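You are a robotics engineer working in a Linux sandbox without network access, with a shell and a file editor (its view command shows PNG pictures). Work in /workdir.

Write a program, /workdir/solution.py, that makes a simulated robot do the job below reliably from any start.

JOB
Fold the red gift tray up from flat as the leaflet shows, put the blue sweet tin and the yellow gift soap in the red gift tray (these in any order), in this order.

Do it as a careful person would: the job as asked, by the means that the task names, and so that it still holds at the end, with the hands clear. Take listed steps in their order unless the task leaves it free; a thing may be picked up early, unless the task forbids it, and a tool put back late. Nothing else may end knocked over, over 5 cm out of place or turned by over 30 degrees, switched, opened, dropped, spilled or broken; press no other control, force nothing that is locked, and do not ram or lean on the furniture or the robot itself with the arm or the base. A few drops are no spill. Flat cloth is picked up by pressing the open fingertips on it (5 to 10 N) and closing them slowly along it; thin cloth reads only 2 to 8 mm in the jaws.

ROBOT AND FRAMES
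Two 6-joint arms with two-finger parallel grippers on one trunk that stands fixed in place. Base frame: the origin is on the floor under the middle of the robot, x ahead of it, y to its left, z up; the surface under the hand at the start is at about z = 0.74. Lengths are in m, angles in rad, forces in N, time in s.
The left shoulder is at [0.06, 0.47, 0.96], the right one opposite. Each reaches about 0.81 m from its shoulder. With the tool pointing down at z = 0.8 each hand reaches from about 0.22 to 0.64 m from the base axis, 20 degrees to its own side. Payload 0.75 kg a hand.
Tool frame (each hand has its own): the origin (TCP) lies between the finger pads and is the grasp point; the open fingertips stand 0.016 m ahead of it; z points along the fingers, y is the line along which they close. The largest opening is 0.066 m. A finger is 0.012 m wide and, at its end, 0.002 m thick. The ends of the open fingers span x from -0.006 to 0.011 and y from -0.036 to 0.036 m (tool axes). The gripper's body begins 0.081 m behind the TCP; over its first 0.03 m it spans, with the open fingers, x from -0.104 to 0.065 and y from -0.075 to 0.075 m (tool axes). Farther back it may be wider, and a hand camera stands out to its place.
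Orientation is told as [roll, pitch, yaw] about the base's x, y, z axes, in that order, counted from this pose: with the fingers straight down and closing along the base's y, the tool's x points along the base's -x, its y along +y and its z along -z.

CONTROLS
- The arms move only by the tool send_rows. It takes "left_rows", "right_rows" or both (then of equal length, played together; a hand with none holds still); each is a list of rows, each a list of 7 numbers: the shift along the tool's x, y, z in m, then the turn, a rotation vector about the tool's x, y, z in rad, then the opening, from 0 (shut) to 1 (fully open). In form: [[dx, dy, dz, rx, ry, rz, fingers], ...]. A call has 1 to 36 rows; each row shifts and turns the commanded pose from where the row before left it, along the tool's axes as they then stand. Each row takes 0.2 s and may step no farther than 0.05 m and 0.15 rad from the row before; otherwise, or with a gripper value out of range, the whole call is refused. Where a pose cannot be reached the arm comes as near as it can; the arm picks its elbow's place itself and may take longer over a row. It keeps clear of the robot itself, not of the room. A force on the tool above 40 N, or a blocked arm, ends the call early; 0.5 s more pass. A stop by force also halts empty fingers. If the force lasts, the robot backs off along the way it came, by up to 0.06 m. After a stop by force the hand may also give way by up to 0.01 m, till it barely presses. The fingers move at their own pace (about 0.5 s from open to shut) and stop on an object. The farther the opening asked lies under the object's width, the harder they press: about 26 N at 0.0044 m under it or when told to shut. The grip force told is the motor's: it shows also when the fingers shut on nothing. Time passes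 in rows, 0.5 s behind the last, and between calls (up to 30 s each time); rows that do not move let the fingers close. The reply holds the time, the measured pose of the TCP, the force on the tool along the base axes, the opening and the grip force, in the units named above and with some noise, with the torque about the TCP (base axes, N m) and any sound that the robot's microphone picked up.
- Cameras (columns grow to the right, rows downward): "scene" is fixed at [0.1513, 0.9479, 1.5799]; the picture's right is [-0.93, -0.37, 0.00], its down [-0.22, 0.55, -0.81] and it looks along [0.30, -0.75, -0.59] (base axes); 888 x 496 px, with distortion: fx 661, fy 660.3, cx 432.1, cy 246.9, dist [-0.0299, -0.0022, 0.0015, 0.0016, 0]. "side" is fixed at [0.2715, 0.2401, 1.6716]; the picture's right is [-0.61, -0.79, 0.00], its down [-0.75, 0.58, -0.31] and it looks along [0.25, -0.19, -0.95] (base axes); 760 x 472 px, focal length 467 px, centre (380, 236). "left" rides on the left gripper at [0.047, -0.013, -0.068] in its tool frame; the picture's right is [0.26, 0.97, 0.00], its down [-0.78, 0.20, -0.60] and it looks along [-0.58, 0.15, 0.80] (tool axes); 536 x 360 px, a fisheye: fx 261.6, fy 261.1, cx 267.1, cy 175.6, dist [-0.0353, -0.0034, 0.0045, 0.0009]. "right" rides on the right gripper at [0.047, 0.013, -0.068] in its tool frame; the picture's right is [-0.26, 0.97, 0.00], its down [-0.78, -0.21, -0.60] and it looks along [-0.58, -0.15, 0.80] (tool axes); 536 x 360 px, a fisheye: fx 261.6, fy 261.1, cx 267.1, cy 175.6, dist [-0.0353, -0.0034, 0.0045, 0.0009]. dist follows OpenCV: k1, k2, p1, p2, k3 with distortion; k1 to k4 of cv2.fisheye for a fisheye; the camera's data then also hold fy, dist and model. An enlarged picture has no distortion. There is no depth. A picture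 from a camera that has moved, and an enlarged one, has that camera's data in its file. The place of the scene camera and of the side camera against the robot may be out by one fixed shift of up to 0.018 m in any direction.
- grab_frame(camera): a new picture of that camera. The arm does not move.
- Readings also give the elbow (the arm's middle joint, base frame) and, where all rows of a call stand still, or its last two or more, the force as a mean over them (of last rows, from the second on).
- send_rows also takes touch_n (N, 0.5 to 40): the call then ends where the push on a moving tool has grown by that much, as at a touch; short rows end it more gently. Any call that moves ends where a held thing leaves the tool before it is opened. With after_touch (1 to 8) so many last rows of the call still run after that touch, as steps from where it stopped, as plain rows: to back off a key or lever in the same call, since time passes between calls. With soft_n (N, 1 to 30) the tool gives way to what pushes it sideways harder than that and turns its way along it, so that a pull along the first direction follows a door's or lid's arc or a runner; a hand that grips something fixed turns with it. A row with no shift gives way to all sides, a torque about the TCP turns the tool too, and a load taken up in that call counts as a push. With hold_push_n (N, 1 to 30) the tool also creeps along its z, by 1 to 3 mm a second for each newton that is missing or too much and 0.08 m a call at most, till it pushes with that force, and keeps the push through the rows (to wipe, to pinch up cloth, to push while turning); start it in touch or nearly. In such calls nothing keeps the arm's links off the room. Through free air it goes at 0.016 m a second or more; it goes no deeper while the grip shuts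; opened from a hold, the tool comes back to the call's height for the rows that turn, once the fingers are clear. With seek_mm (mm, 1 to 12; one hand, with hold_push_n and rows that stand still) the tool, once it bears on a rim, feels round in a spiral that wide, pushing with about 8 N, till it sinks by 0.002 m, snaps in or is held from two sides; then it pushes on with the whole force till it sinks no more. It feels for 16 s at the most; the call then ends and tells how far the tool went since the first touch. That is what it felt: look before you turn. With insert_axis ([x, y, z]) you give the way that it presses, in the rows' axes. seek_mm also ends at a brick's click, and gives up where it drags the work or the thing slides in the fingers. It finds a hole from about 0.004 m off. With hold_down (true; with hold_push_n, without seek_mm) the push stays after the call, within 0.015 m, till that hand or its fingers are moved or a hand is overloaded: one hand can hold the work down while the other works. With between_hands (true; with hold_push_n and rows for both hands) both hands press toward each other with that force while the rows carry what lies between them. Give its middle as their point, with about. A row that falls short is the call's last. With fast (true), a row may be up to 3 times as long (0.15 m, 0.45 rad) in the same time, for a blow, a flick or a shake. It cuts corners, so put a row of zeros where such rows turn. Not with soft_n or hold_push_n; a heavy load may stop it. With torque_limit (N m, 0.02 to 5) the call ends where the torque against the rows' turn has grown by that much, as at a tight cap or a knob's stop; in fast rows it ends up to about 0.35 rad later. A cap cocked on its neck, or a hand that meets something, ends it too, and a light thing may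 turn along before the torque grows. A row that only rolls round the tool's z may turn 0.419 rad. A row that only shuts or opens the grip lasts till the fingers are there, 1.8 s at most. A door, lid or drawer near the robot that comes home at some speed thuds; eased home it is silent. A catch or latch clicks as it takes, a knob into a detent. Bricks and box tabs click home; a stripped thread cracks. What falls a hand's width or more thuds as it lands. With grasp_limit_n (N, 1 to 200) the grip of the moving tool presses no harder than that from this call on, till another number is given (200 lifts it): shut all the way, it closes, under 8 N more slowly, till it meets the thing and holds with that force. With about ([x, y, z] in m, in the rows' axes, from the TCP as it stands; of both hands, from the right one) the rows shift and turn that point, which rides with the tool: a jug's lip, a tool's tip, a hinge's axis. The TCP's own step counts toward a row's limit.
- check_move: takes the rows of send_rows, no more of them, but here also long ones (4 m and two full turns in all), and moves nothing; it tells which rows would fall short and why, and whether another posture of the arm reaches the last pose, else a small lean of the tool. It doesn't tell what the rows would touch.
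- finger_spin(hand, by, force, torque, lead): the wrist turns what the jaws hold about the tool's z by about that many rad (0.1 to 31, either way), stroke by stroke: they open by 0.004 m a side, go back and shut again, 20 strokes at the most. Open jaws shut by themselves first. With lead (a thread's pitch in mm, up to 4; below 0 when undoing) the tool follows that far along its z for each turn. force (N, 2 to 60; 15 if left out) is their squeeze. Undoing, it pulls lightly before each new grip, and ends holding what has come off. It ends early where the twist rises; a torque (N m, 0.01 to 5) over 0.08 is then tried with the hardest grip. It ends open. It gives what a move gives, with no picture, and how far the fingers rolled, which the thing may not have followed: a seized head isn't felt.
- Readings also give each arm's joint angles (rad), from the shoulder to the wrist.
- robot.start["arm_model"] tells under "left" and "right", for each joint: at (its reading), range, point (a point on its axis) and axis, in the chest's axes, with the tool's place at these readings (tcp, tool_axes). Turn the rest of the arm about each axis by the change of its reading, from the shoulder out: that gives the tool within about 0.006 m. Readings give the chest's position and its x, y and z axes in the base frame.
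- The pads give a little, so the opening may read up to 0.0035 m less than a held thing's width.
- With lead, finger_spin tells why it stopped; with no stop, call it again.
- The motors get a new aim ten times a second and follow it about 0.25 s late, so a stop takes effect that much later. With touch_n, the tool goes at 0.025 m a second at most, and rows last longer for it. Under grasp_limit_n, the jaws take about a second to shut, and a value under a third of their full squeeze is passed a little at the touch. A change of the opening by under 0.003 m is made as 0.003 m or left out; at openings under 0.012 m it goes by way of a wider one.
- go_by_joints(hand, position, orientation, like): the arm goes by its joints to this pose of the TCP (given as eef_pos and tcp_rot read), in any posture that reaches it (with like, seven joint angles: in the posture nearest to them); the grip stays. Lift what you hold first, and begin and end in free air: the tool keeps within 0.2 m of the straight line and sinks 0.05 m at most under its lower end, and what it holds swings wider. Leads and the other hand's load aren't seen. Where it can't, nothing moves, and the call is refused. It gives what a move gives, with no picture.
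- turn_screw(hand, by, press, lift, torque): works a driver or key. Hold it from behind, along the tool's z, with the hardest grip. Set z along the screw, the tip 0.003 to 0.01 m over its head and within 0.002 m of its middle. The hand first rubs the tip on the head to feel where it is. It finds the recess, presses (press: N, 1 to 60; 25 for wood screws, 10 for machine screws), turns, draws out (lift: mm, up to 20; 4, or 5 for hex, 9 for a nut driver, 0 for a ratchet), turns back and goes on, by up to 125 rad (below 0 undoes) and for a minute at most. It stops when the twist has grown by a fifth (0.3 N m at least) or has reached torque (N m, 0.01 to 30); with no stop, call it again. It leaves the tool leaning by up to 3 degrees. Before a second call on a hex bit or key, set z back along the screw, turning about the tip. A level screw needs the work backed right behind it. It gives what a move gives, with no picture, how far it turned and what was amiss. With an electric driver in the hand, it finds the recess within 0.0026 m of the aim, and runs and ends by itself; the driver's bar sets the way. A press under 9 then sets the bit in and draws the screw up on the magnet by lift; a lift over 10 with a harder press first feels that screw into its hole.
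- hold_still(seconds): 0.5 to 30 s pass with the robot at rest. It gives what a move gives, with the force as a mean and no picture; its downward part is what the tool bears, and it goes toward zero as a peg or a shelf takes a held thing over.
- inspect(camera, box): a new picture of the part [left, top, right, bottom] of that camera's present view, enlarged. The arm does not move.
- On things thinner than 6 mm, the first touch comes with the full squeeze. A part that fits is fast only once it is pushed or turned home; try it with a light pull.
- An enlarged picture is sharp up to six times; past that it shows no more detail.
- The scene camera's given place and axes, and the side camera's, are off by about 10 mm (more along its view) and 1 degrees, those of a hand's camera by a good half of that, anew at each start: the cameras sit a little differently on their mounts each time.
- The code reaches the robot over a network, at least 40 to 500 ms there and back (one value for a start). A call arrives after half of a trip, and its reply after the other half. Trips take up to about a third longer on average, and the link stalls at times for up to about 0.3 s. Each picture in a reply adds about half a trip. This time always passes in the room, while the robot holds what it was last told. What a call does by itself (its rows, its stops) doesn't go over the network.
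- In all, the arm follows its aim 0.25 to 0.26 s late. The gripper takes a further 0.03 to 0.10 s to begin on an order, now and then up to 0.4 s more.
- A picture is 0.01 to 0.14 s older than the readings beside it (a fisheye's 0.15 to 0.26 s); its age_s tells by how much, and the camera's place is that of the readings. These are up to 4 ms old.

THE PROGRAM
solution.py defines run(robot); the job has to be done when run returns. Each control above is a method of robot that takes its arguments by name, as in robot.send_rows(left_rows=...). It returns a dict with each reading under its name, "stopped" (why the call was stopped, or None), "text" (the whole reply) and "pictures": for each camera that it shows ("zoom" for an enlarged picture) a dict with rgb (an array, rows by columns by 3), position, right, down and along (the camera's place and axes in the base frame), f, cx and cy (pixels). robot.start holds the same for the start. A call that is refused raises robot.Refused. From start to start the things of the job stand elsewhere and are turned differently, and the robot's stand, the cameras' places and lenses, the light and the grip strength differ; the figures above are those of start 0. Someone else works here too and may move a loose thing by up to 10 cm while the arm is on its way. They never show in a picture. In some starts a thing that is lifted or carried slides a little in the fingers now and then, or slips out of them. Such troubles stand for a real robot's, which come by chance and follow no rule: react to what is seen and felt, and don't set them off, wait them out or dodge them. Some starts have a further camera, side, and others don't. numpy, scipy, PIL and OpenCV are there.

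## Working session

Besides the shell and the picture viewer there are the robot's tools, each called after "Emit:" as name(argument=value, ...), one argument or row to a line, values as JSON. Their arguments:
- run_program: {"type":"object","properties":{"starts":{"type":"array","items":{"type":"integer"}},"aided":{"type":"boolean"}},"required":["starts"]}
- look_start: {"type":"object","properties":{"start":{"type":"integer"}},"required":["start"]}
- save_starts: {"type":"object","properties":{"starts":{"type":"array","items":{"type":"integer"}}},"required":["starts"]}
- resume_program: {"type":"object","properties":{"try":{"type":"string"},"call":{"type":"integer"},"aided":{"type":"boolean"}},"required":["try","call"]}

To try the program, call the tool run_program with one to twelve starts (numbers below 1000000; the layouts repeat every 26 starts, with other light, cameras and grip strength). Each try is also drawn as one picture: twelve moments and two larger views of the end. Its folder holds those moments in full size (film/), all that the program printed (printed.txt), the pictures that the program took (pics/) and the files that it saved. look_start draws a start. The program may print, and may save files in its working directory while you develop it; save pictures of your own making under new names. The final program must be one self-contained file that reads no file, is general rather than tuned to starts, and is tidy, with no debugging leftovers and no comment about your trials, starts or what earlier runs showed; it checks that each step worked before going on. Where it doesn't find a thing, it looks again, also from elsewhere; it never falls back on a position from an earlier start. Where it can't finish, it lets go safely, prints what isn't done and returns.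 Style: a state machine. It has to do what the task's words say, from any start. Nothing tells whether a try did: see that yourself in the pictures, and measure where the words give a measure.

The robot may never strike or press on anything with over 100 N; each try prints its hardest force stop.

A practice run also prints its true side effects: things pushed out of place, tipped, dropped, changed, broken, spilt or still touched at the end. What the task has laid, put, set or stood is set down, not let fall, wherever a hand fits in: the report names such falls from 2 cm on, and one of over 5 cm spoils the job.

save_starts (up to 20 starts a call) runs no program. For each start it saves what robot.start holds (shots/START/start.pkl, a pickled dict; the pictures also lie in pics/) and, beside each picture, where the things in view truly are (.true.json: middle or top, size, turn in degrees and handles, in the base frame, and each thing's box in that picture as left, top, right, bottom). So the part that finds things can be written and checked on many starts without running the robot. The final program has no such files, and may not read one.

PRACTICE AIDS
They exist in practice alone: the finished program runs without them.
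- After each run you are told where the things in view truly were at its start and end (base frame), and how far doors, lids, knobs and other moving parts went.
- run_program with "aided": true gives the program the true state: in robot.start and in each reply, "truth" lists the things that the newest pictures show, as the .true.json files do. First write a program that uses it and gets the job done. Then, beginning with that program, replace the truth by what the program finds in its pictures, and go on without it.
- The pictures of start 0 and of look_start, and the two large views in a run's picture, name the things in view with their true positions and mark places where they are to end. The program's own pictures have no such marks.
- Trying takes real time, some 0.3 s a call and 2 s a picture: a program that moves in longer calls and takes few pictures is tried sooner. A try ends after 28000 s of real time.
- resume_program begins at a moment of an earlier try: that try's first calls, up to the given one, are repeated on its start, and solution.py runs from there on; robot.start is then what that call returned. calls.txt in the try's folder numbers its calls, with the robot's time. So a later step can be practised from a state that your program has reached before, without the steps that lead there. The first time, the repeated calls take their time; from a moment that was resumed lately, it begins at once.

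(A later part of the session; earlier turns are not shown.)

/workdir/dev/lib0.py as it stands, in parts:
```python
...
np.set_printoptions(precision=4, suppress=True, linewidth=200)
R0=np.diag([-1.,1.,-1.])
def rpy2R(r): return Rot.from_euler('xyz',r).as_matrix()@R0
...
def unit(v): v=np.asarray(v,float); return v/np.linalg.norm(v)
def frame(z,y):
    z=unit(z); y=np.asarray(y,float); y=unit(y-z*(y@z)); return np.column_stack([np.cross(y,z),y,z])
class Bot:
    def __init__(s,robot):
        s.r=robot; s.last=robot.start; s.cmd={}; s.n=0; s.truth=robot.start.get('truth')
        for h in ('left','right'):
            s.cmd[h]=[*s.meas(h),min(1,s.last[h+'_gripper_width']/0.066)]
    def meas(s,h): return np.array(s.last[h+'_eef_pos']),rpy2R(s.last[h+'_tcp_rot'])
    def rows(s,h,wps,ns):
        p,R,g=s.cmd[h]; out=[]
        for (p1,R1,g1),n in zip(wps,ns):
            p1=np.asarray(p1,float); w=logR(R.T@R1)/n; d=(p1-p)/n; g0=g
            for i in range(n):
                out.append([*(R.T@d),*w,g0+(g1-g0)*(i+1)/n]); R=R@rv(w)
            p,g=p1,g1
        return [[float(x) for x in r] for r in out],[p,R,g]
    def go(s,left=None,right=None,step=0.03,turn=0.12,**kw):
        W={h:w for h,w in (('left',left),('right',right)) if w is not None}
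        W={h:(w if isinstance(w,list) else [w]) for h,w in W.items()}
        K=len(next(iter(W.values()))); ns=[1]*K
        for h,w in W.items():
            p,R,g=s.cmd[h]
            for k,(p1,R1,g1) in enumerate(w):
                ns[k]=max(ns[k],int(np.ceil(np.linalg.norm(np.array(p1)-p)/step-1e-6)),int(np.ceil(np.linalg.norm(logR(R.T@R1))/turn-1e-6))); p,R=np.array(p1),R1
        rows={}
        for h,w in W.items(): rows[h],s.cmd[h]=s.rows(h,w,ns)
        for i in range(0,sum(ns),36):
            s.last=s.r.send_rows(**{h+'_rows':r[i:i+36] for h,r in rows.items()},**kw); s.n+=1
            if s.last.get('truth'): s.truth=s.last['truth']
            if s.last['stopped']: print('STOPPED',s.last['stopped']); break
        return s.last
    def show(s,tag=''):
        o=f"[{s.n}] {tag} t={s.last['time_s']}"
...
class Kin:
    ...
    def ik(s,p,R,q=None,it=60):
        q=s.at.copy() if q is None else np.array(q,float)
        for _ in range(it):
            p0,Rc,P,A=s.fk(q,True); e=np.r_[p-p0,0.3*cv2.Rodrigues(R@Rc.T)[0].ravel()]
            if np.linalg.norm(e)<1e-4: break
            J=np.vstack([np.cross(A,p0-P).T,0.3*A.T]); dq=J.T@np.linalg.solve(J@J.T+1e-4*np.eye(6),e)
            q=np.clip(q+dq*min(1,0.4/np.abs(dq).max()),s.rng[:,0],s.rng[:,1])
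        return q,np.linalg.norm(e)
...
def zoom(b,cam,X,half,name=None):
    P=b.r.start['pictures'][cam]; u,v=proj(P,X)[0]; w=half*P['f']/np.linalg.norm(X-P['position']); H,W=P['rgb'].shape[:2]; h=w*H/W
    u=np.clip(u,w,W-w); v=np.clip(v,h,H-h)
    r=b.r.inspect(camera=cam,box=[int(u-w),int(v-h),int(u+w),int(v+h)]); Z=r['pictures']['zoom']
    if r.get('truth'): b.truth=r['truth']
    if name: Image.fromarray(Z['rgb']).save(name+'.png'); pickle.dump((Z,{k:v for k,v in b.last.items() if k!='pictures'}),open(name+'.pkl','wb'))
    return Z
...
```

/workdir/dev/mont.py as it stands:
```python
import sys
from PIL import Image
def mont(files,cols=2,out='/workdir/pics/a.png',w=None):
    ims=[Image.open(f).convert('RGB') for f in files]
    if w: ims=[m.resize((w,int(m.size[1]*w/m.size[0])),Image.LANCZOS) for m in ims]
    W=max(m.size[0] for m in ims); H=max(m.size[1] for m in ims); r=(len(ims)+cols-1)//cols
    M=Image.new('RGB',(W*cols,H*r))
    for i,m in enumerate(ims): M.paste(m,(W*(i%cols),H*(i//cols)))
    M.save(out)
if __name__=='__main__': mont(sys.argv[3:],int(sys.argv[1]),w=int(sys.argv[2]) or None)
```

View /workdir/pics/a.png

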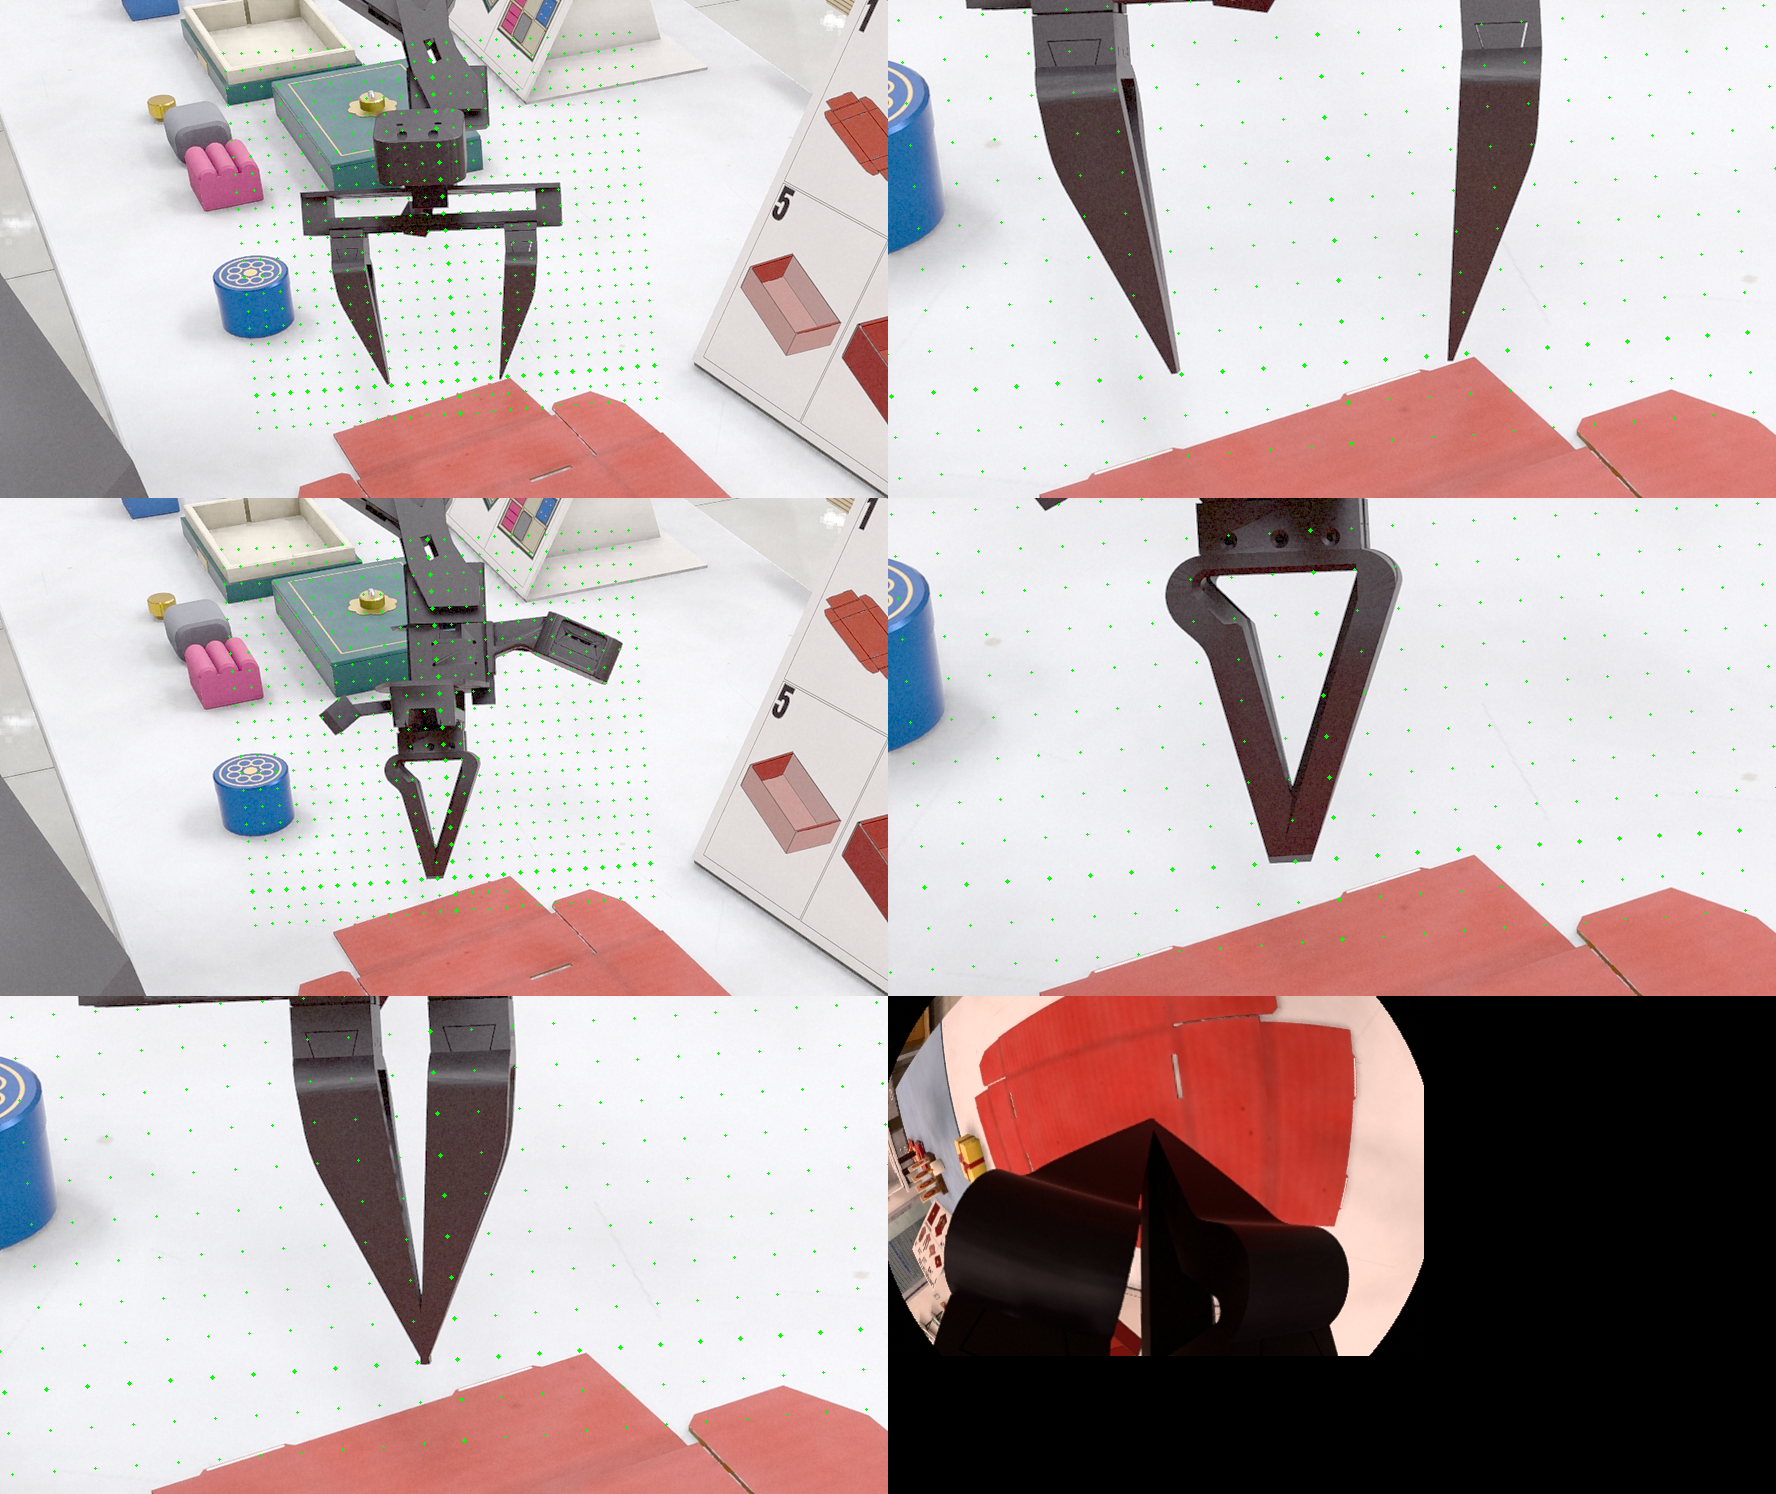

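```bash
cd /workdir/dev; cat >> lib0.py <<'EOF'
TIP=np.array([0.0025,0,0.016]); TZ=0.74
class Tray:
    def __init__(s,b):
        t=[x for x in b.truth if x['name']=='red gift tray'][0]; s.c=np.array([*t['centre'][:2],TZ]); a=np.radians(t['yaw']); u=np.array([np.cos(a),np.sin(a),0])
        s.flip=u[1]<0
        if s.flip: u=-u
        s.u=u; s.v=np.array([u[1],-u[0],0]); s.M=np.column_stack([s.u,s.v,[0,0,1]])
    def P(s,u,v,w): return s.c+s.M@np.array([u,v,w])
    def D(s,u,v,w): return unit(s.M@np.array([u,v,w]))
    def inv(s,X): return s.M.T@(X-s.c)
def tippose(X,R,g,tip=TIP): return (X-R@tip,R,g)
def ang(b):
    fl=Tray(b).flip; o={}
    for x in b.truth:
        if 'now' in x and 'tray' in x['name']:
            w=x['name'].split()[3:]; mp={'left':'L' if fl else 'R','right':'R' if fl else 'L','front':'N' if fl else 'F','back':'F' if fl else 'N','wall':'','ear':'e','inner':'i','outer':'o','top':'t'}
            o[''.join(mp[k] for k in w)]=x['now']
    return o
def st(b,T,tag='',hands=('left','right')):
    a=ang(b); t=[x for x in b.truth if x['name']=='red gift tray'][0]
    o=f"[{b.n}] {tag} "+' '.join(f'{k}={a[k]:.0f}' for k in ('N','F','LNe','LFe','RNe','RFe','Lo','Lt','Li','Ro','Rt','Ri') if k in a and abs(a[k])>0.5)+f" tray={(T.inv(np.array(t['centre']))*1000).round(0)} {t['yaw']} {t['tilt']}"
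    for h in hands:
        p,R=b.meas(h); pc,Rc,_=b.cmd[h]
        o+=f" | {h[0]} {(T.inv(p+R@TIP)*1000).round(1)} c{(T.inv(pc+Rc@TIP)*1000).round(0)} F{(T.M.T@b.last[h+'_contact_force']).round(0)}"
    for k in b.last:
        if 'sound' in k or 'heard' in k: o+=f' {k}:{b.last[k]}'
    print(o)
EOF
cat > e3.py <<'EOF'
def run(robot):
    b=Bot(robot); T=Tray(b)
    RL=frame(T.D(-0.5,0.1,-1),T.D(0,1,0)*-1)
    RR=frame(T.D(0,0.6,-1),T.D(0,1,0))
    print(RL[:,0],RR[:,0])
    b.go(left=tippose(T.P(0.06,0,0.05),RL,0),right=tippose(T.P(-0.06,-0.145,0.05),RR,0)); st(b,T)
    for z in (0.02,0.01,0.0,-0.01,-0.02,-0.03):
        b.go(left=tippose(T.P(0.06,0,z),RL,0),right=tippose(T.P(-0.06,-0.145,max(z,-0.012)),RR,0),step=0.005); st(b,T)
    zoom(b,'scene',T.P(-0.06,-0.12,0.02),0.1)
    for v in (-0.135,-0.128,-0.124,-0.120,-0.116):
        b.go(right=tippose(T.P(-0.06,v,-0.01),RR,0),step=0.003); st(b,T)
    zoom(b,'scene',T.P(-0.06,-0.12,0.02),0.1)
    for th in (0,10,20,30,40,50,60,70):
        a=np.radians(th); r=0.046
        b.go(right=tippose(T.P(-0.06,-0.071-r*np.cos(a),r*np.sin(a)),RR,0),step=0.003); st(b,T,th)
        if th in (20,50): zoom(b,'scene',T.P(-0.06,-0.12,0.02),0.1)
    b.go(right=tippose(T.P(-0.06,-0.15,0.05),RR,0)); st(b,T)
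    b.last=robot.hold_still(seconds=5); b.truth=b.last['truth']; st(b,T)
EOF
cat lib0.py e3.py > ../solution.py
```

```text
(no output)
```

Emit:
run_program(
  starts=[4],
  aided=true,
)

```text
start 4: the program ran to its end; ended at 33 s after 26 calls; force stops 0; side effects: gift tray is still touched; picture: runs/008_start4/film.png
truly, at the start (base frame, m): red gift tray middle [0.444, -0.026, 0.741], turned -85.0 degrees; blue sweet tin middle [0.352, 0.346, 0.76], turned 5.0 degrees; red gift tray inside top [0.448, -0.025, 0.742], turned -85.0 degrees; yellow gift soap middle [0.5, -0.3, 0.756], turned 172.0 degrees; red gift tray left inner wall middle [0.427, 0.162, 0.741], turned to 0.0 degrees (shut 90.0, open 0.0); red gift tray left wall top middle [0.429, 0.134, 0.741], turned to 0.0 degrees (shut 90.0, open 0.0); red gift tray left outer wall middle [0.432, 0.106, 0.741], turned to 0.0 degrees (shut 90.0, open 0.0); red gift tray left front ear middle [0.336, 0.1, 0.741], turned to 0.0 degrees (shut 90.0, open 0.0); red gift tray left back ear middle [0.527, 0.118, 0.741], turned to 0.0 degrees (shut 90.0, open 0.0); red gift tray right front ear middle [0.361, -0.169, 0.741], turned to 0.0 degrees (shut 90.0, open 0.0); red gift tray front wall middle [0.347, -0.034, 0.741], turned to 0.0 degrees (shut 90.0, open 0.0); red gift tray right outer wall middle [0.456, -0.157, 0.741], turned to 0.0 degrees (shut 90.0, open 0.0); red gift tray right wall top middle [0.459, -0.185, 0.741], turned to 0.0 degrees (shut 90.0, open 0.0); red gift tray right inner wall middle [0.462, -0.213, 0.741], turned to 0.0 degrees (shut 90.0, open 0.0); red gift tray back wall middle [0.541, -0.017, 0.741], turned to 0.0 degrees (shut 90.0, open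 0.0); red gift tray right back ear middle [0.552, -0.151, 0.741], turned to 0.0 degrees (shut 90.0, open 0.0)
truly, at the end (base frame, m): red gift tray middle [0.447, -0.028, 0.741], turned -85.0 degrees; blue sweet tin middle [0.352, 0.346, 0.76], turned 5.0 degrees; red gift tray inside top [0.451, -0.028, 0.742], turned -85.0 degrees; yellow gift soap middle [0.5, -0.3, 0.756], turned 172.0 degrees; red gift tray left outer wall middle [0.435, 0.103, 0.741], turned to 0.0 degrees (shut 90.0, open 0.0); red gift tray left wall top middle [0.432, 0.131, 0.741], turned to -0.0 degrees (shut 90.0, open 0.0); red gift tray left front ear middle [0.339, 0.098, 0.741], turned to 0.0 degrees (shut 90.0, open 0.0); red gift tray left inner wall middle [0.43, 0.159, 0.741], turned to -0.0 degrees (shut 90.0, open 0.0); red gift tray front wall middle [0.35, -0.037, 0.741], turned to 0.0 degrees (shut 90.0, open 0.0); red gift tray left back ear middle [0.53, 0.115, 0.741], turned to 0.0 degrees (shut 90.0, open 0.0); red gift tray back wall middle [0.544, -0.019, 0.741], turned to 0.0 degrees (shut 90.0, open 0.0); red gift tray right front ear middle [0.364, -0.172, 0.741], turned to 0.0 degrees (shut 90.0, open 0.0); red gift tray right outer wall middle [0.459, -0.16, 0.741], turned to -0.0 degrees (shut 90.0, open 0.0); red gift tray right wall top middle [0.462, -0.188, 0.741], turned to 0.0 degrees (shut 90.0, open 0.0); red gift tray right inner wall middle [0.464, -0.216, 0.741], turned to -0.0 degrees (shut 90.0, open 0.0); red gift tray right back ear middle [0.554, -0.154, 0.741], turned to 0.0 degrees (shut 90.0, open 0.0)
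truly, parts that move: red gift tray left inner wall turns from 90 (shut) to 0 (open) degrees: 0 at the start, 0 to 0 on the way, -0 at the end; red gift tray left wall top turns from 90 (shut) to 0 (open) degrees: 0 at the start, 0 to 0 on the way, -0 at the end; red gift tray left outer wall turns from 90 (shut) to 0 (open) degrees: 0 at the start, 0 to 0 on the way, 0 at the end; red gift tray left front ear turns from 90 (shut) to 0 (open) degrees: 0 at the start, 0 to 0 on the way, 0 at the end; red gift tray left back ear turns from 90 (shut) to 0 (open) degrees: 0 at the start, 0 to 0 on the way, 0 at the end; red gift tray right front ear turns from 90 (shut) to 0 (open) degrees: 0 at the start, 0 to 0 on the way, 0 at the end; red gift tray front wall turns from 90 (shut) to 0 (open) degrees: 0 at the start, 0 to 0 on the way, 0 at the end; red gift tray right outer wall turns from 90 (shut) to 0 (open) degrees: 0 at the start, 0 to 0 on the way, -0 at the end
-20.] F[ 4. -3.  3.] | r [ -63.6 -140.4   47.3] c[ -60. -145.  -12.] F[-5. -4.  3.]
[7]   tray=[-1.  1.  1.] -85.0 0 | l [68.  -1.6 10.2] c[ 60.   0. -30.] F[ 8. -8. 10.] | r [ -63.4 -140.2   47.3] c[ -60. -145.  -12.] F[-4. -3.  4.]
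[8]   tray=[-1.  1.  1.] -85.0 0 | l [67.6 -1.3 10.2] c[ 60.   0. -30.] F[ 7. -7. 10.] | r [ -62.9 -132.6   46.7] c[ -60. -135.  -10.] F[-8. -5.  3.]
[9]   tray=[-1.  2.  1.] -85.0 0 | l [67.5 -1.1 10.2] c[ 60.   0. -30.] F[ 7. -7. 10.] | r [ -61.8 -127.2   46.2] c[ -60. -128.  -10.] F[-5. -3.  3.]
[10]   tray=[-1.  2.  1.] -85.0 0 | l [67.6 -0.9 10. ] c[ 60.   0. -30.] F[ 6. -6. 10.] | r [ -62.2 -122.5   45.6] c[ -60. -124.  -10.] F[-6. -6.  2.]
[11]   tray=[-1.  2.  1.] -85.0 0 | l [67.5 -0.8 10. ] c[ 60.   0. -30.] F[ 5. -5.  9.] | r [ -60.6 -119.1   45.7] c[ -60. -120.  -10.] F[-8. -6.  3.]
[12]   tray=[-1.  2.  1.] -85.0 0 | l [67.4 -0.7 10. ] c[ 60.   0. -30.] F[ 5. -6.  9.] | r [ -60.4 -115.1   44.3] c[ -60. -116.  -10.] F[-7. -5.  2.]
[13] 0  tray=[-2.  2.  1.] -85.0 0 | l [67.2 -0.5 10. ] c[ 60.   0. -30.] F[ 5. -5. 10.] | r [ -62.2 -116.9   44. ] c[ -60. -117.    0.] F[-4. -3. -3.]
[14] 10  tray=[-2.  2.  1.] -85.0 0 | l [67.1 -0.4 10. ] c[ 60.   0. -30.] F[ 5. -4.  9.] | r [ -64.  -117.    46.5] c[ -60. -116.    8.] F[-2. -1. -6.]
[15] 20  tray=[-2.  2.  1.] -85.0 0 | l [67.1 -0.3 10. ] c[ 60.   0. -30.] F[ 5. -5. 10.] | r [ -63.6 -115.    53.5] c[ -60. -114.   16.] F[-2. -2. -6.]
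[16] 30  tray=[-2.  2.  1.] -85.0 0 | l [67.1 -0.2 10. ] c[ 60.   0. -30.] F[ 5. -4. 10.] | r [ -62.6 -111.3   60.8] c[ -60. -111.   23.] F[-2. -1. -6.]
[17] 40  tray=[-2.  2.  1.] -85.0 0 | l [67.  -0.2 10. ] c[ 60.   0. -30.] F[ 4. -4. 10.] | r [ -61.3 -105.9   67.6] c[ -60. -106.   30.] F[-1. -2. -6.]
[18] 50  tray=[-2.  3.  1.] -85.0 0 | l [66.9 -0.1 10. ] c[ 60.   0. -30.] F[ 4. -4. 10.] | r [ -58.9 -100.1   73.5] c[ -60. -101.   35.] F[-2. -2. -6.]
[19] 60  tray=[-2.  3.  1.] -85.0 0 | l [66.9 -0.  10. ] c[ 60.   0. -30.] F[ 4. -4. 10.] | r [-57.5 -93.4  78.8] c[-60. -94.  40.] F[-2. -2. -4.]
[20] 70  tray=[-2.  3.  1.] -85.0 0 | l [66.8 -0.1 10. ] c[ 60.   0. -30.] F[ 3. -4.  9.] | r [-55.4 -85.7  85.3] c[-60. -87.  43.] F[-5. -2. -4.]
[21]   tray=[-2.  3.  1.] -85.0 0 | l [66.8  0.  10.1] c[ 60.   0. -30.] F[ 4. -3. 10.] | r [ -60.9 -140.8   97.5] c[ -60. -150.   50.] F[ 9.  6. -4.]
[21]   tray=[-2.  3.  1.] -85.0 0 | l [66.4  0.3 10.4] c[ 60.   0. -30.] F[ 3. -4. 10.] | r [ -62.1 -142.    97.4] c[ -60. -150.   50.] F[ 6.  5. -4.]
```

```bash
cd /workdir; d=$(ls -d runs/*|tail -1); cat $d/printed.txt; python3 dev/mont.py 2 700 $d/pics/*zoom.png
```

```text
[ 0.078  -0.891   0.4472] [-0.0872  0.9962 -0.    ]
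[1]   tray=[0. 0. 1.] -85.0 0 | l [70.4 -3.4 68. ] c[60.  0. 50.] F[ 3. -3.  2.] | r [ -60.6 -140.3   82.8] c[ -60. -145.   50.] F[3. 1. 3.]
[2]   tray=[0. 0. 1.] -85.0 0 | l [69.4 -2.2 49.6] c[60.  0. 20.] F[ 2. -2.  3.] | r [ -61.4 -140.7   68.8] c[ -60. -145.   20.] F[-1. -3.  2.]
[3]   tray=[0. 0. 1.] -85.0 0 | l [68.8 -1.9 40.9] c[60.  0. 10.] F[-0.  1.  4.] | r [ -60.8 -140.1   60.4] c[ -60. -145.   10.] F[-1. -1.  3.]
[4]   tray=[0. 0. 1.] -85.0 0 | l [68.9 -2.  34.8] c[60.  0.  0.] F[ 1. -1.  4.] | r [ -61.2 -140.    59.7] c[ -60. -145.    0.] F[-0. -1.  3.]
[5]   tray=[0. 0. 1.] -85.0 0 | l [68.5 -1.7 25.7] c[ 60.   0. -10.] F[-1.  1.  4.] | r [ -62.5 -140.7   50.7] c[ -60. -145.  -10.] F[-3. -3.  3.]
[6]   tray=[0. 0. 1.] -85.0 0 | l [69.5 -2.8 14. ] c[ 60.   0. -20.] F[ 4. -3.  3.] | r [ -63.6 -140.4   47.3] c[ -60. -145.  -12.] F[-5. -4.  3.]
[7]   tray=[-1.  1.  1.] -85.0 0 | l [68.  -1.6 10.2] c[ 60.   0. -30.] F[ 8. -8. 10.] | r [ -63.4 -140.2   47.3] c[ -60. -145.  -12.] F[-4. -3.  4.]
[8]   tray=[-1.  1.  1.] -85.0 0 | l [67.6 -1.3 10.2] c[ 60.   0. -30.] F[ 7. -7. 10.] | r [ -62.9 -132.6   46.7] c[ -60. -135.  -10.] F[-8. -5.  3.]
[9]   tray=[-1.  2.  1.] -85.0 0 | l [67.5 -1.1 10.2] c[ 60.   0. -30.] F[ 7. -7. 10.] | r [ -61.8 -127.2   46.2] c[ -60. -128.  -10.] F[-5. -3.  3.]
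[10]   tray=[-1.  2.  1.] -85.0 0 | l [67.6 -0.9 10. ] c[ 60.   0. -30.] F[ 6. -6. 10.] | r [ -62.2 -122.5   45.6] c[ -60. -124.  -10.] F[-6. -6.  2.]
[11]   tray=[-1.  2.  1.] -85.0 0 | l [67.5 -0.8 10. ] c[ 60.   0. -30.] F[ 5. -5.  9.] | r [ -60.6 -119.1   45.7] c[ -60. -120.  -10.] F[-8. -6.  3.]
[12]   tray=[-1.  2.  1.] -85.0 0 | l [67.4 -0.7 10. ] c[ 60.   0. -30.] F[ 5. -6.  9.] | r [ -60.4 -115.1   44.3] c[ -60. -116.  -10.] F[-7. -5.  2.]
[13] 0  tray=[-2.  2.  1.] -85.0 0 | l [67.2 -0.5 10. ] c[ 60.   0. -30.] F[ 5. -5. 10.] | r [ -62.2 -116.9   44. ] c[ -60. -117.    0.] F[-4. -3. -3.]
[14] 10  tray=[-2.  2.  1.] -85.0 0 | l [67.1 -0.4 10. ] c[ 60.   0. -30.] F[ 5. -4.  9.] | r [ -64.  -117.    46.5] c[ -60. -116.    8.] F[-2. -1. -6.]
[15] 20  tray=[-2.  2.  1.] -85.0 0 | l [67.1 -0.3 10. ] c[ 60.   0. -30.] F[ 5. -5. 10.] | r [ -63.6 -115.    53.5] c[ -60. -114.   16.] F[-2. -2. -6.]
[16] 30  tray=[-2.  2.  1.] -85.0 0 | l [67.1 -0.2 10. ] c[ 60.   0. -30.] F[ 5. -4. 10.] | r [ -62.6 -111.3   60.8] c[ -60. -111.   23.] F[-2. -1. -6.]
[17] 40  tray=[-2.  2.  1.] -85.0 0 | l [67.  -0.2 10. ] c[ 60.   0. -30.] F[ 4. -4. 10.] | r [ -61.3 -105.9   67.6] c[ -60. -106.   30.] F[-1. -2. -6.]
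[18] 50  tray=[-2.  3.  1.] -85.0 0 | l [66.9 -0.1 10. ] c[ 60.   0. -30.] F[ 4. -4. 10.] | r [ -58.9 -100.1   73.5] c[ -60. -101.   35.] F[-2. -2. -6.]
[19] 60  tray=[-2.  3.  1.] -85.0 0 | l [66.9 -0.  10. ] c[ 60.   0. -30.] F[ 4. -4. 10.] | r [-57.5 -93.4  78.8] c[-60. -94.  40.] F[-2. -2. -4.]
[20] 70  tray=[-2.  3.  1.] -85.0 0 | l [66.8 -0.1 10. ] c[ 60.   0. -30.] F[ 3. -4.  9.] | r [-55.4 -85.7  85.3] c[-60. -87.  43.] F[-5. -2. -4.]
[21]   tray=[-2.  3.  1.] -85.0 0 | l [66.8  0.  10.1] c[ 60.   0. -30.] F[ 4. -3. 10.] | r [ -60.9 -140.8   97.5] c[ -60. -150.   50.] F[ 9.  6. -4.]
[21]   tray=[-2.  3.  1.] -85.0 0 | l [66.4  0.3 10.4] c[ 60.   0. -30.] F[ 3. -4. 10.] | r [ -62.1 -142.    97.4] c[ -60. -150.   50.] F[ 6.  5. -4.]
```

View /workdir/pics/a.png

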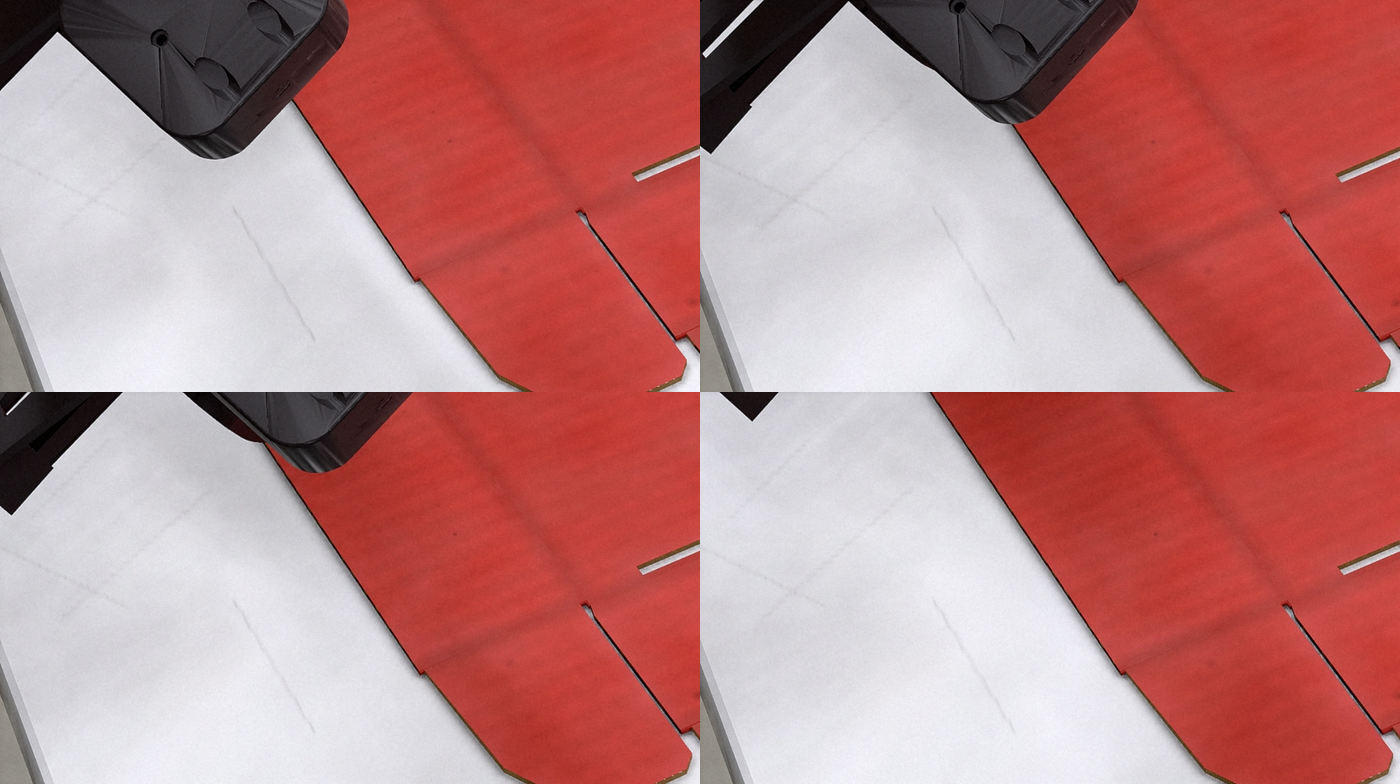

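```bash
cd /workdir/dev; python3 - <<'EOF'
s=open('lib0.py').read()
s=s.replace("R0=np.diag","""_log=open('log.txt','w') if __name__!='lib0' else None
import builtins
def print(*a,**k):
    builtins.print(*a,**k,file=_log,flush=True)
STD=('time_s','left_eef','right_eef','left_tcp','right_tcp','left_contact','right_contact','left_torque','right_torque','left_gripper','right_gripper','left_joint ','right_joint ','left_elbow','right_elbow','left joints allow','right joints allow','chest ')
def extra(r): return [l for l in r['text'].split('\\n') if not l.startswith(STD)]
R0=np.diag""",1)
s=s.replace("            if s.last['stopped']","            if extra(s.last): print('   EXTRA',extra(s.last))\n            if s.last['stopped']")
open('lib0.py','w').write(s)
s=open('e3.py').read()
s=s[:s.index("    zoom(b")]
open('e3a.py','w').write(s)
EOF
cat lib0.py e3a.py > ../solution.py
```

```text
(no output)
```

Emit:
run_program(
  starts=[4],
  aided=true,
)

```text
start 4: the program ran to its end; ended at 10 s after 7 calls; force stops 0; side effects: gift tray is still touched; picture: runs/009_start4/film.png
truly, at the start (base frame, m): red gift tray middle [0.444, -0.026, 0.741], turned -85.0 degrees; blue sweet tin middle [0.352, 0.346, 0.76], turned 5.0 degrees; red gift tray inside top [0.448, -0.025, 0.742], turned -85.0 degrees; yellow gift soap middle [0.5, -0.3, 0.756], turned 172.0 degrees; red gift tray left inner wall middle [0.427, 0.162, 0.741], turned to 0.0 degrees (shut 90.0, open 0.0); red gift tray left wall top middle [0.429, 0.134, 0.741], turned to 0.0 degrees (shut 90.0, open 0.0); red gift tray left outer wall middle [0.432, 0.106, 0.741], turned to 0.0 degrees (shut 90.0, open 0.0); red gift tray left front ear middle [0.336, 0.1, 0.741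], turned to 0.0 degrees (shut 90.0, open 0.0); red gift tray left back ear middle [0.527, 0.118, 0.741], turned to 0.0 degrees (shut 90.0, open 0.0); red gift tray right front ear middle [0.361, -0.169, 0.741], turned to 0.0 degrees (shut 90.0, open 0.0); red gift tray front wall middle [0.347, -0.034, 0.741], turned to 0.0 degrees (shut 90.0, open 0.0); red gift tray right outer wall middle [0.456, -0.157, 0.741], turned to 0.0 degrees (shut 90.0, open 0.0); red gift tray right wall top middle [0.459, -0.185, 0.741], turned to 0.0 degrees (shut 90.0, open 0.0); red gift tray right inner wall middle [0.462, -0.213, 0.741], turned to 0.0 degrees (shut 90.0, open 0.0); red gift tray back wall middle [0.541, -0.017, 0.741], turned to 0.0 degrees (shut 90.0, open 0.0); red gift tray right back ear middle [0.552, -0.151, 0.741], turned to 0.0 degrees (shut 90.0, open 0.0)
truly, at the end (base frame, m): red gift tray middle [0.445, -0.027, 0.741], turned -85.0 degrees; blue sweet tin middle [0.352, 0.346, 0.76], turned 5.0 degrees; red gift tray inside top [0.449, -0.027, 0.742], turned -85.0 degrees; yellow gift soap middle [0.5, -0.3, 0.756], turned 172.0 degrees; red gift tray left outer wall middle [0.433, 0.104, 0.741], turned to 0.0 degrees (shut 90.0, open 0.0); red gift tray left wall top middle [0.43, 0.133, 0.741], turned to 0.0 degrees (shut 90.0, open 0.0); red gift tray front wall middle [0.349, -0.036, 0.741], turned to 0.0 degrees (shut 90.0, open 0.0); red gift tray left front ear middle [0.338, 0.099, 0.741], turned to 0.0 degrees (shut 90.0, open 0.0); red gift tray right front ear middle [0.363, -0.17, 0.741], turned to 0.0 degrees (shut 90.0, open 0.0); red gift tray left inner wall middle [0.428, 0.161, 0.741], turned to 0.0 degrees (shut 90.0, open 0.0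); red gift tray left back ear middle [0.528, 0.116, 0.741], turned to 0.0 degrees (shut 90.0, open 0.0); red gift tray back wall middle [0.542, -0.018, 0.741], turned to 0.0 degrees (shut 90.0, open 0.0); red gift tray right outer wall middle [0.458, -0.158, 0.741], turned to 0.0 degrees (shut 90.0, open 0.0); red gift tray right wall top middle [0.46, -0.187, 0.741], turned to -0.0 degrees (shut 90.0, open 0.0); red gift tray right inner wall middle [0.463, -0.214, 0.741], turned to -0.0 degrees (shut 90.0, open 0.0); red gift tray right back ear middle [0.553, -0.153, 0.741], turned to 0.0 degrees (shut 90.0, open 0.0)
truly, parts that move: red gift tray left inner wall turns from 90 (shut) to 0 (open) degrees: 0 at the start, 0 to 0 on the way, 0 at the end; red gift tray left wall top turns from 90 (shut) to 0 (open) degrees: 0 at the start, 0 to 0 on the way, 0 at the end; red gift tray left outer wall turns from 90 (shut) to 0 (open) degrees: 0 at the start, 0 to 0 on the way, 0 at the end; red gift tray left front ear turns from 90 (shut) to 0 (open) degrees: 0 at the start, 0 to 0 on the way, 0 at the end; red gift tray left back ear turns from 90 (shut) to 0 (open) degrees: 0 at the start, 0 to 0 on the way, 0 at the end; red gift tray right front ear turns from 90 (shut) to 0 (open) degrees: 0 at the start, 0 to 0 on the way, 0 at the end; red gift tray front wall turns from 90 (shut) to 0 (open) degrees: 0 at the start, 0 to 0 on the way, 0 at the end; red gift tray right outer wall turns from 90 (shut) to 0 (open) degrees: 0 at the start, 0 to 0 on the way, 0 at the end
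```

```bash
cd /workdir; d=$(ls -d runs/*|tail -1); cat $d/log.txt
```

```text
[ 0.078  -0.891   0.4472] [-0.0872  0.9962 -0.    ]
   EXTRA ['right hand out of reach, approached as far as the arm can: row 14 (row 14: joint 6 at its end (1 is at the shoulder); short by 0.009 m and 0.052 rad)']
[1]   tray=[0. 0. 1.] -85.0 0 | l [69.5 -2.4 69.3] c[60.  0. 50.] F[ 2. -1.  2.] | r [ -61.  -140.6   82. ] c[ -60. -145.   50.] F[-2. -1.  2.]
   EXTRA ['right hand out of reach, approached as far as the arm can: row 4 (row 4: joint 6 at its end (1 is at the shoulder); short by 0.007 m and 0.017 rad)']
[2]   tray=[0. 0. 1.] -85.0 0 | l [70.  -2.6 48.4] c[60.  0. 20.] F[ 4. -4.  3.] | r [ -60.1 -140.8   69.7] c[ -60. -145.   20.] F[ 1. -1.  3.]
[3]   tray=[0. 0. 1.] -85.0 0 | l [68.  -2.  40.9] c[60.  0. 10.] F[-0.  1.  4.] | r [ -61.5 -140.9   59.1] c[ -60. -145.   10.] F[-3. -2.  2.]
   EXTRA ['right hand out of reach, approached as far as the arm can: row 1 (row 1: joint 6 at its end (1 is at the shoulder); short by 0.006 m and 0.017 rad)']
[4]   tray=[0. 0. 1.] -85.0 0 | l [67.6 -1.5 36.3] c[60.  0.  0.] F[-2.  2.  4.] | r [ -61.5 -140.8   58.9] c[ -60. -145.    0.] F[-2. -2.  4.]
[5]   tray=[0. 0. 1.] -85.0 0 | l [67.7 -1.6 26.2] c[ 60.   0. -10.] F[-3.  1.  4.] | r [ -62.3 -140.5   50.2] c[ -60. -145.  -10.] F[-3. -3.  3.]
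[6]   tray=[0. 0. 1.] -85.0 0 | l [68.6 -2.  15.4] c[ 60.   0. -20.] F[ 0. -1.  3.] | r [ -62.3 -140.5   48.3] c[ -60. -145.  -12.] F[-4. -3.  4.]
[7]   tray=[-1.  1.  1.] -85.0 0 | l [68.1 -1.2 10. ] c[ 60.   0. -30.] F[ 6. -6. 11.] | r [ -62.2 -140.4   48.2] c[ -60. -145.  -12.] F[-2. -2.  3.]
```

```bash
cd /workdir/dev; python3 - <<'EOF'
s=open('lib0.py').read()
s=s.replace("        for h in ('left','right'):\n            s.cmd[h]=","        s.K={h:Kin(robot.start,h) for h in ('left','right')}; s.jlog=[]\n        for h in ('left','right'):\n            s.cmd[h]=")
s=s.replace("    def rows(s,h","    def q(s,h): return np.array(s.last[h+'_joint angles'])[[0,1,3,4,5,6]]\n    def rows(s,h")
s=s.replace("        for h,w in W.items(): rows[h]","""        for h,w in W.items():
            q=s.q(h)
            for p1,R1,_ in w:
                q,e=s.K[h].ik(p1,R1,q)
                if e>1e-3: print('   IK FAIL',h,q,e)
        for h,w in W.items(): rows[h]""")
s=s.replace("        return s.last\n","""        for h in s.cmd: s.jlog.append((h,s.n,s.K[h].ik(*s.cmd[h][:2],s.q(h))[0],s.q(h),s.last[h+'_contact_force'],s.last[h+'_torque']))
        pickle.dump(s.jlog,open('jlog.pkl','wb'))
        return s.last
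""")
open('lib0.py','w').write(s)
s=open('e3.py').read()
s=s.replace("RR=frame(T.D(0,0.6,-1),T.D(0,1,0))","RR=frame(T.D(0,0.6,-1),T.D(0,-1,0))").replace("RL=frame(T.D(-0.5,0.1,-1),T.D(0,1,0)*-1)","RL=frame(T.D(-0.6,0.0,-1),T.D(0,1,0))")
s=s.replace("T.P(0.06,0,","T.P(0.08,0,").replace("T.P(-0.06,","T.P(-0.08,")
open('e3.py','w').write(s)
EOF
cat lib0.py e3.py > ../solution.py
```

```text
(no output)
```

Emit:
run_program(
  starts=[4],
  aided=true,
)

```text
start 4: the program ran to its end; ended at 33 s after 26 calls; force stops 0; side effects: gift tray is still touched; picture: runs/010_start4/film.png
truly, at the start (base frame, m): red gift tray middle [0.444, -0.026, 0.741], turned -85.0 degrees; blue sweet tin middle [0.352, 0.346, 0.76], turned 5.0 degrees; red gift tray inside top [0.448, -0.025, 0.742], turned -85.0 degrees; yellow gift soap middle [0.5, -0.3, 0.756], turned 172.0 degrees; red gift tray left inner wall middle [0.427, 0.162, 0.741], turned to 0.0 degrees (shut 90.0, open 0.0); red gift tray left wall top middle [0.429, 0.134, 0.741], turned to 0.0 degrees (shut 90.0, open 0.0); red gift tray left outer wall middle [0.432, 0.106, 0.741], turned to 0.0 degrees (shut 90.0, open 0.0); red gift tray left front ear middle [0.336, 0.1, 0.741], turned to 0.0 degrees (shut 90.0, open 0.0); red gift tray left back ear middle [0.527, 0.118, 0.741], turned to 0.0 degrees (shut 90.0, open 0.0); red gift tray right front ear middle [0.361, -0.169, 0.741], turned to 0.0 degrees (shut 90.0, open 0.0); red gift tray front wall middle [0.347, -0.034, 0.741], turned to 0.0 degrees (shut 90.0, open 0.0); red gift tray right outer wall middle [0.456, -0.157, 0.741], turned to 0.0 degrees (shut 90.0, open 0.0); red gift tray right wall top middle [0.459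, -0.185, 0.741], turned to 0.0 degrees (shut 90.0, open 0.0); red gift tray right inner wall middle [0.462, -0.213, 0.741], turned to 0.0 degrees (shut 90.0, open 0.0); red gift tray back wall middle [0.541, -0.017, 0.741], turned to 0.0 degrees (shut 90.0, open 0.0); red gift tray right back ear middle [0.552, -0.151, 0.741], turned to 0.0 degrees (shut 90.0, open 0.0)
truly, at the end (base frame, m): red gift tray middle [0.457, -0.039, 0.741], turned -84.0 degrees; blue sweet tin middle [0.352, 0.346, 0.76], turned 5.0 degrees; red gift tray inside top [0.461, -0.039, 0.742], turned -84.0 degrees; yellow gift soap middle [0.5, -0.3, 0.756], turned 172.0 degrees; red gift tray left outer wall middle [0.444, 0.092, 0.741], turned to 0.0 degrees (shut 90.0, open 0.0); red gift tray left wall top middle [0.442, 0.12, 0.741], turned to -0.0 degrees (shut 90.0, open 0.0); red gift tray left front ear middle [0.349, 0.086, 0.741], turned to 0.0 degrees (shut 90.0, open 0.0); red gift tray left inner wall middle [0.439, 0.148, 0.741], turned to -0.0 degrees (shut 90.0, open 0.0); red gift tray front wall middle [0.36, -0.049, 0.741], turned to 0.1 degrees (shut 90.0, open 0.0); red gift tray left back ear middle [0.539, 0.104, 0.741], turned to 0.0 degrees (shut 90.0, open 0.0); red gift tray right front ear middle [0.375, -0.183, 0.741], turned to 0.2 degrees (shut 90.0, open 0.0); red gift tray back wall middle [0.554, -0.03, 0.741], turned to 0.1 degrees (shut 90.0, open 0.0); red gift tray right outer wall middle [0.47, -0.171, 0.741], turned to 0.2 degrees (shut 90.0, open 0.0); red gift tray right wall top middle [0.473, -0.199, 0.741], turned to -0.0 degrees (shut 90.0, open 0.0); red gift tray right inner wall middle [0.475, -0.227, 0.741], turned to -0.0 degrees (shut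 90.0, open 0.0); red gift tray right back ear middle [0.565, -0.165, 0.741], turned to 0.0 degrees (shut 90.0, open 0.0)
truly, parts that move: red gift tray left inner wall turns from 90 (shut) to 0 (open) degrees: 0 at the start, 0 to 0 on the way, -0 at the end; red gift tray left wall top turns from 90 (shut) to 0 (open) degrees: 0 at the start, 0 to 0 on the way, -0 at the end; red gift tray left outer wall turns from 90 (shut) to 0 (open) degrees: 0 at the start, 0 to 0 on the way, 0 at the end; red gift tray left front ear turns from 90 (shut) to 0 (open) degrees: 0 at the start, 0 to 0 on the way, 0 at the end; red gift tray left back ear turns from 90 (shut) to 0 (open) degrees: 0 at the start, 0 to 0 on the way, 0 at the end; red gift tray right front ear turns from 90 (shut) to 0 (open) degrees: 0 at the start, 0 to 0.2 on the way, 0.2 at the end; red gift tray front wall turns from 90 (shut) to 0 (open) degrees: 0 at the start, 0 to 0.1 on the way, 0.1 at the end; red gift tray right outer wall turns from 90 (shut) to 0 (open) degrees: 0 at the start, 0 to 0.2 on the way, 0.2 at the end
```

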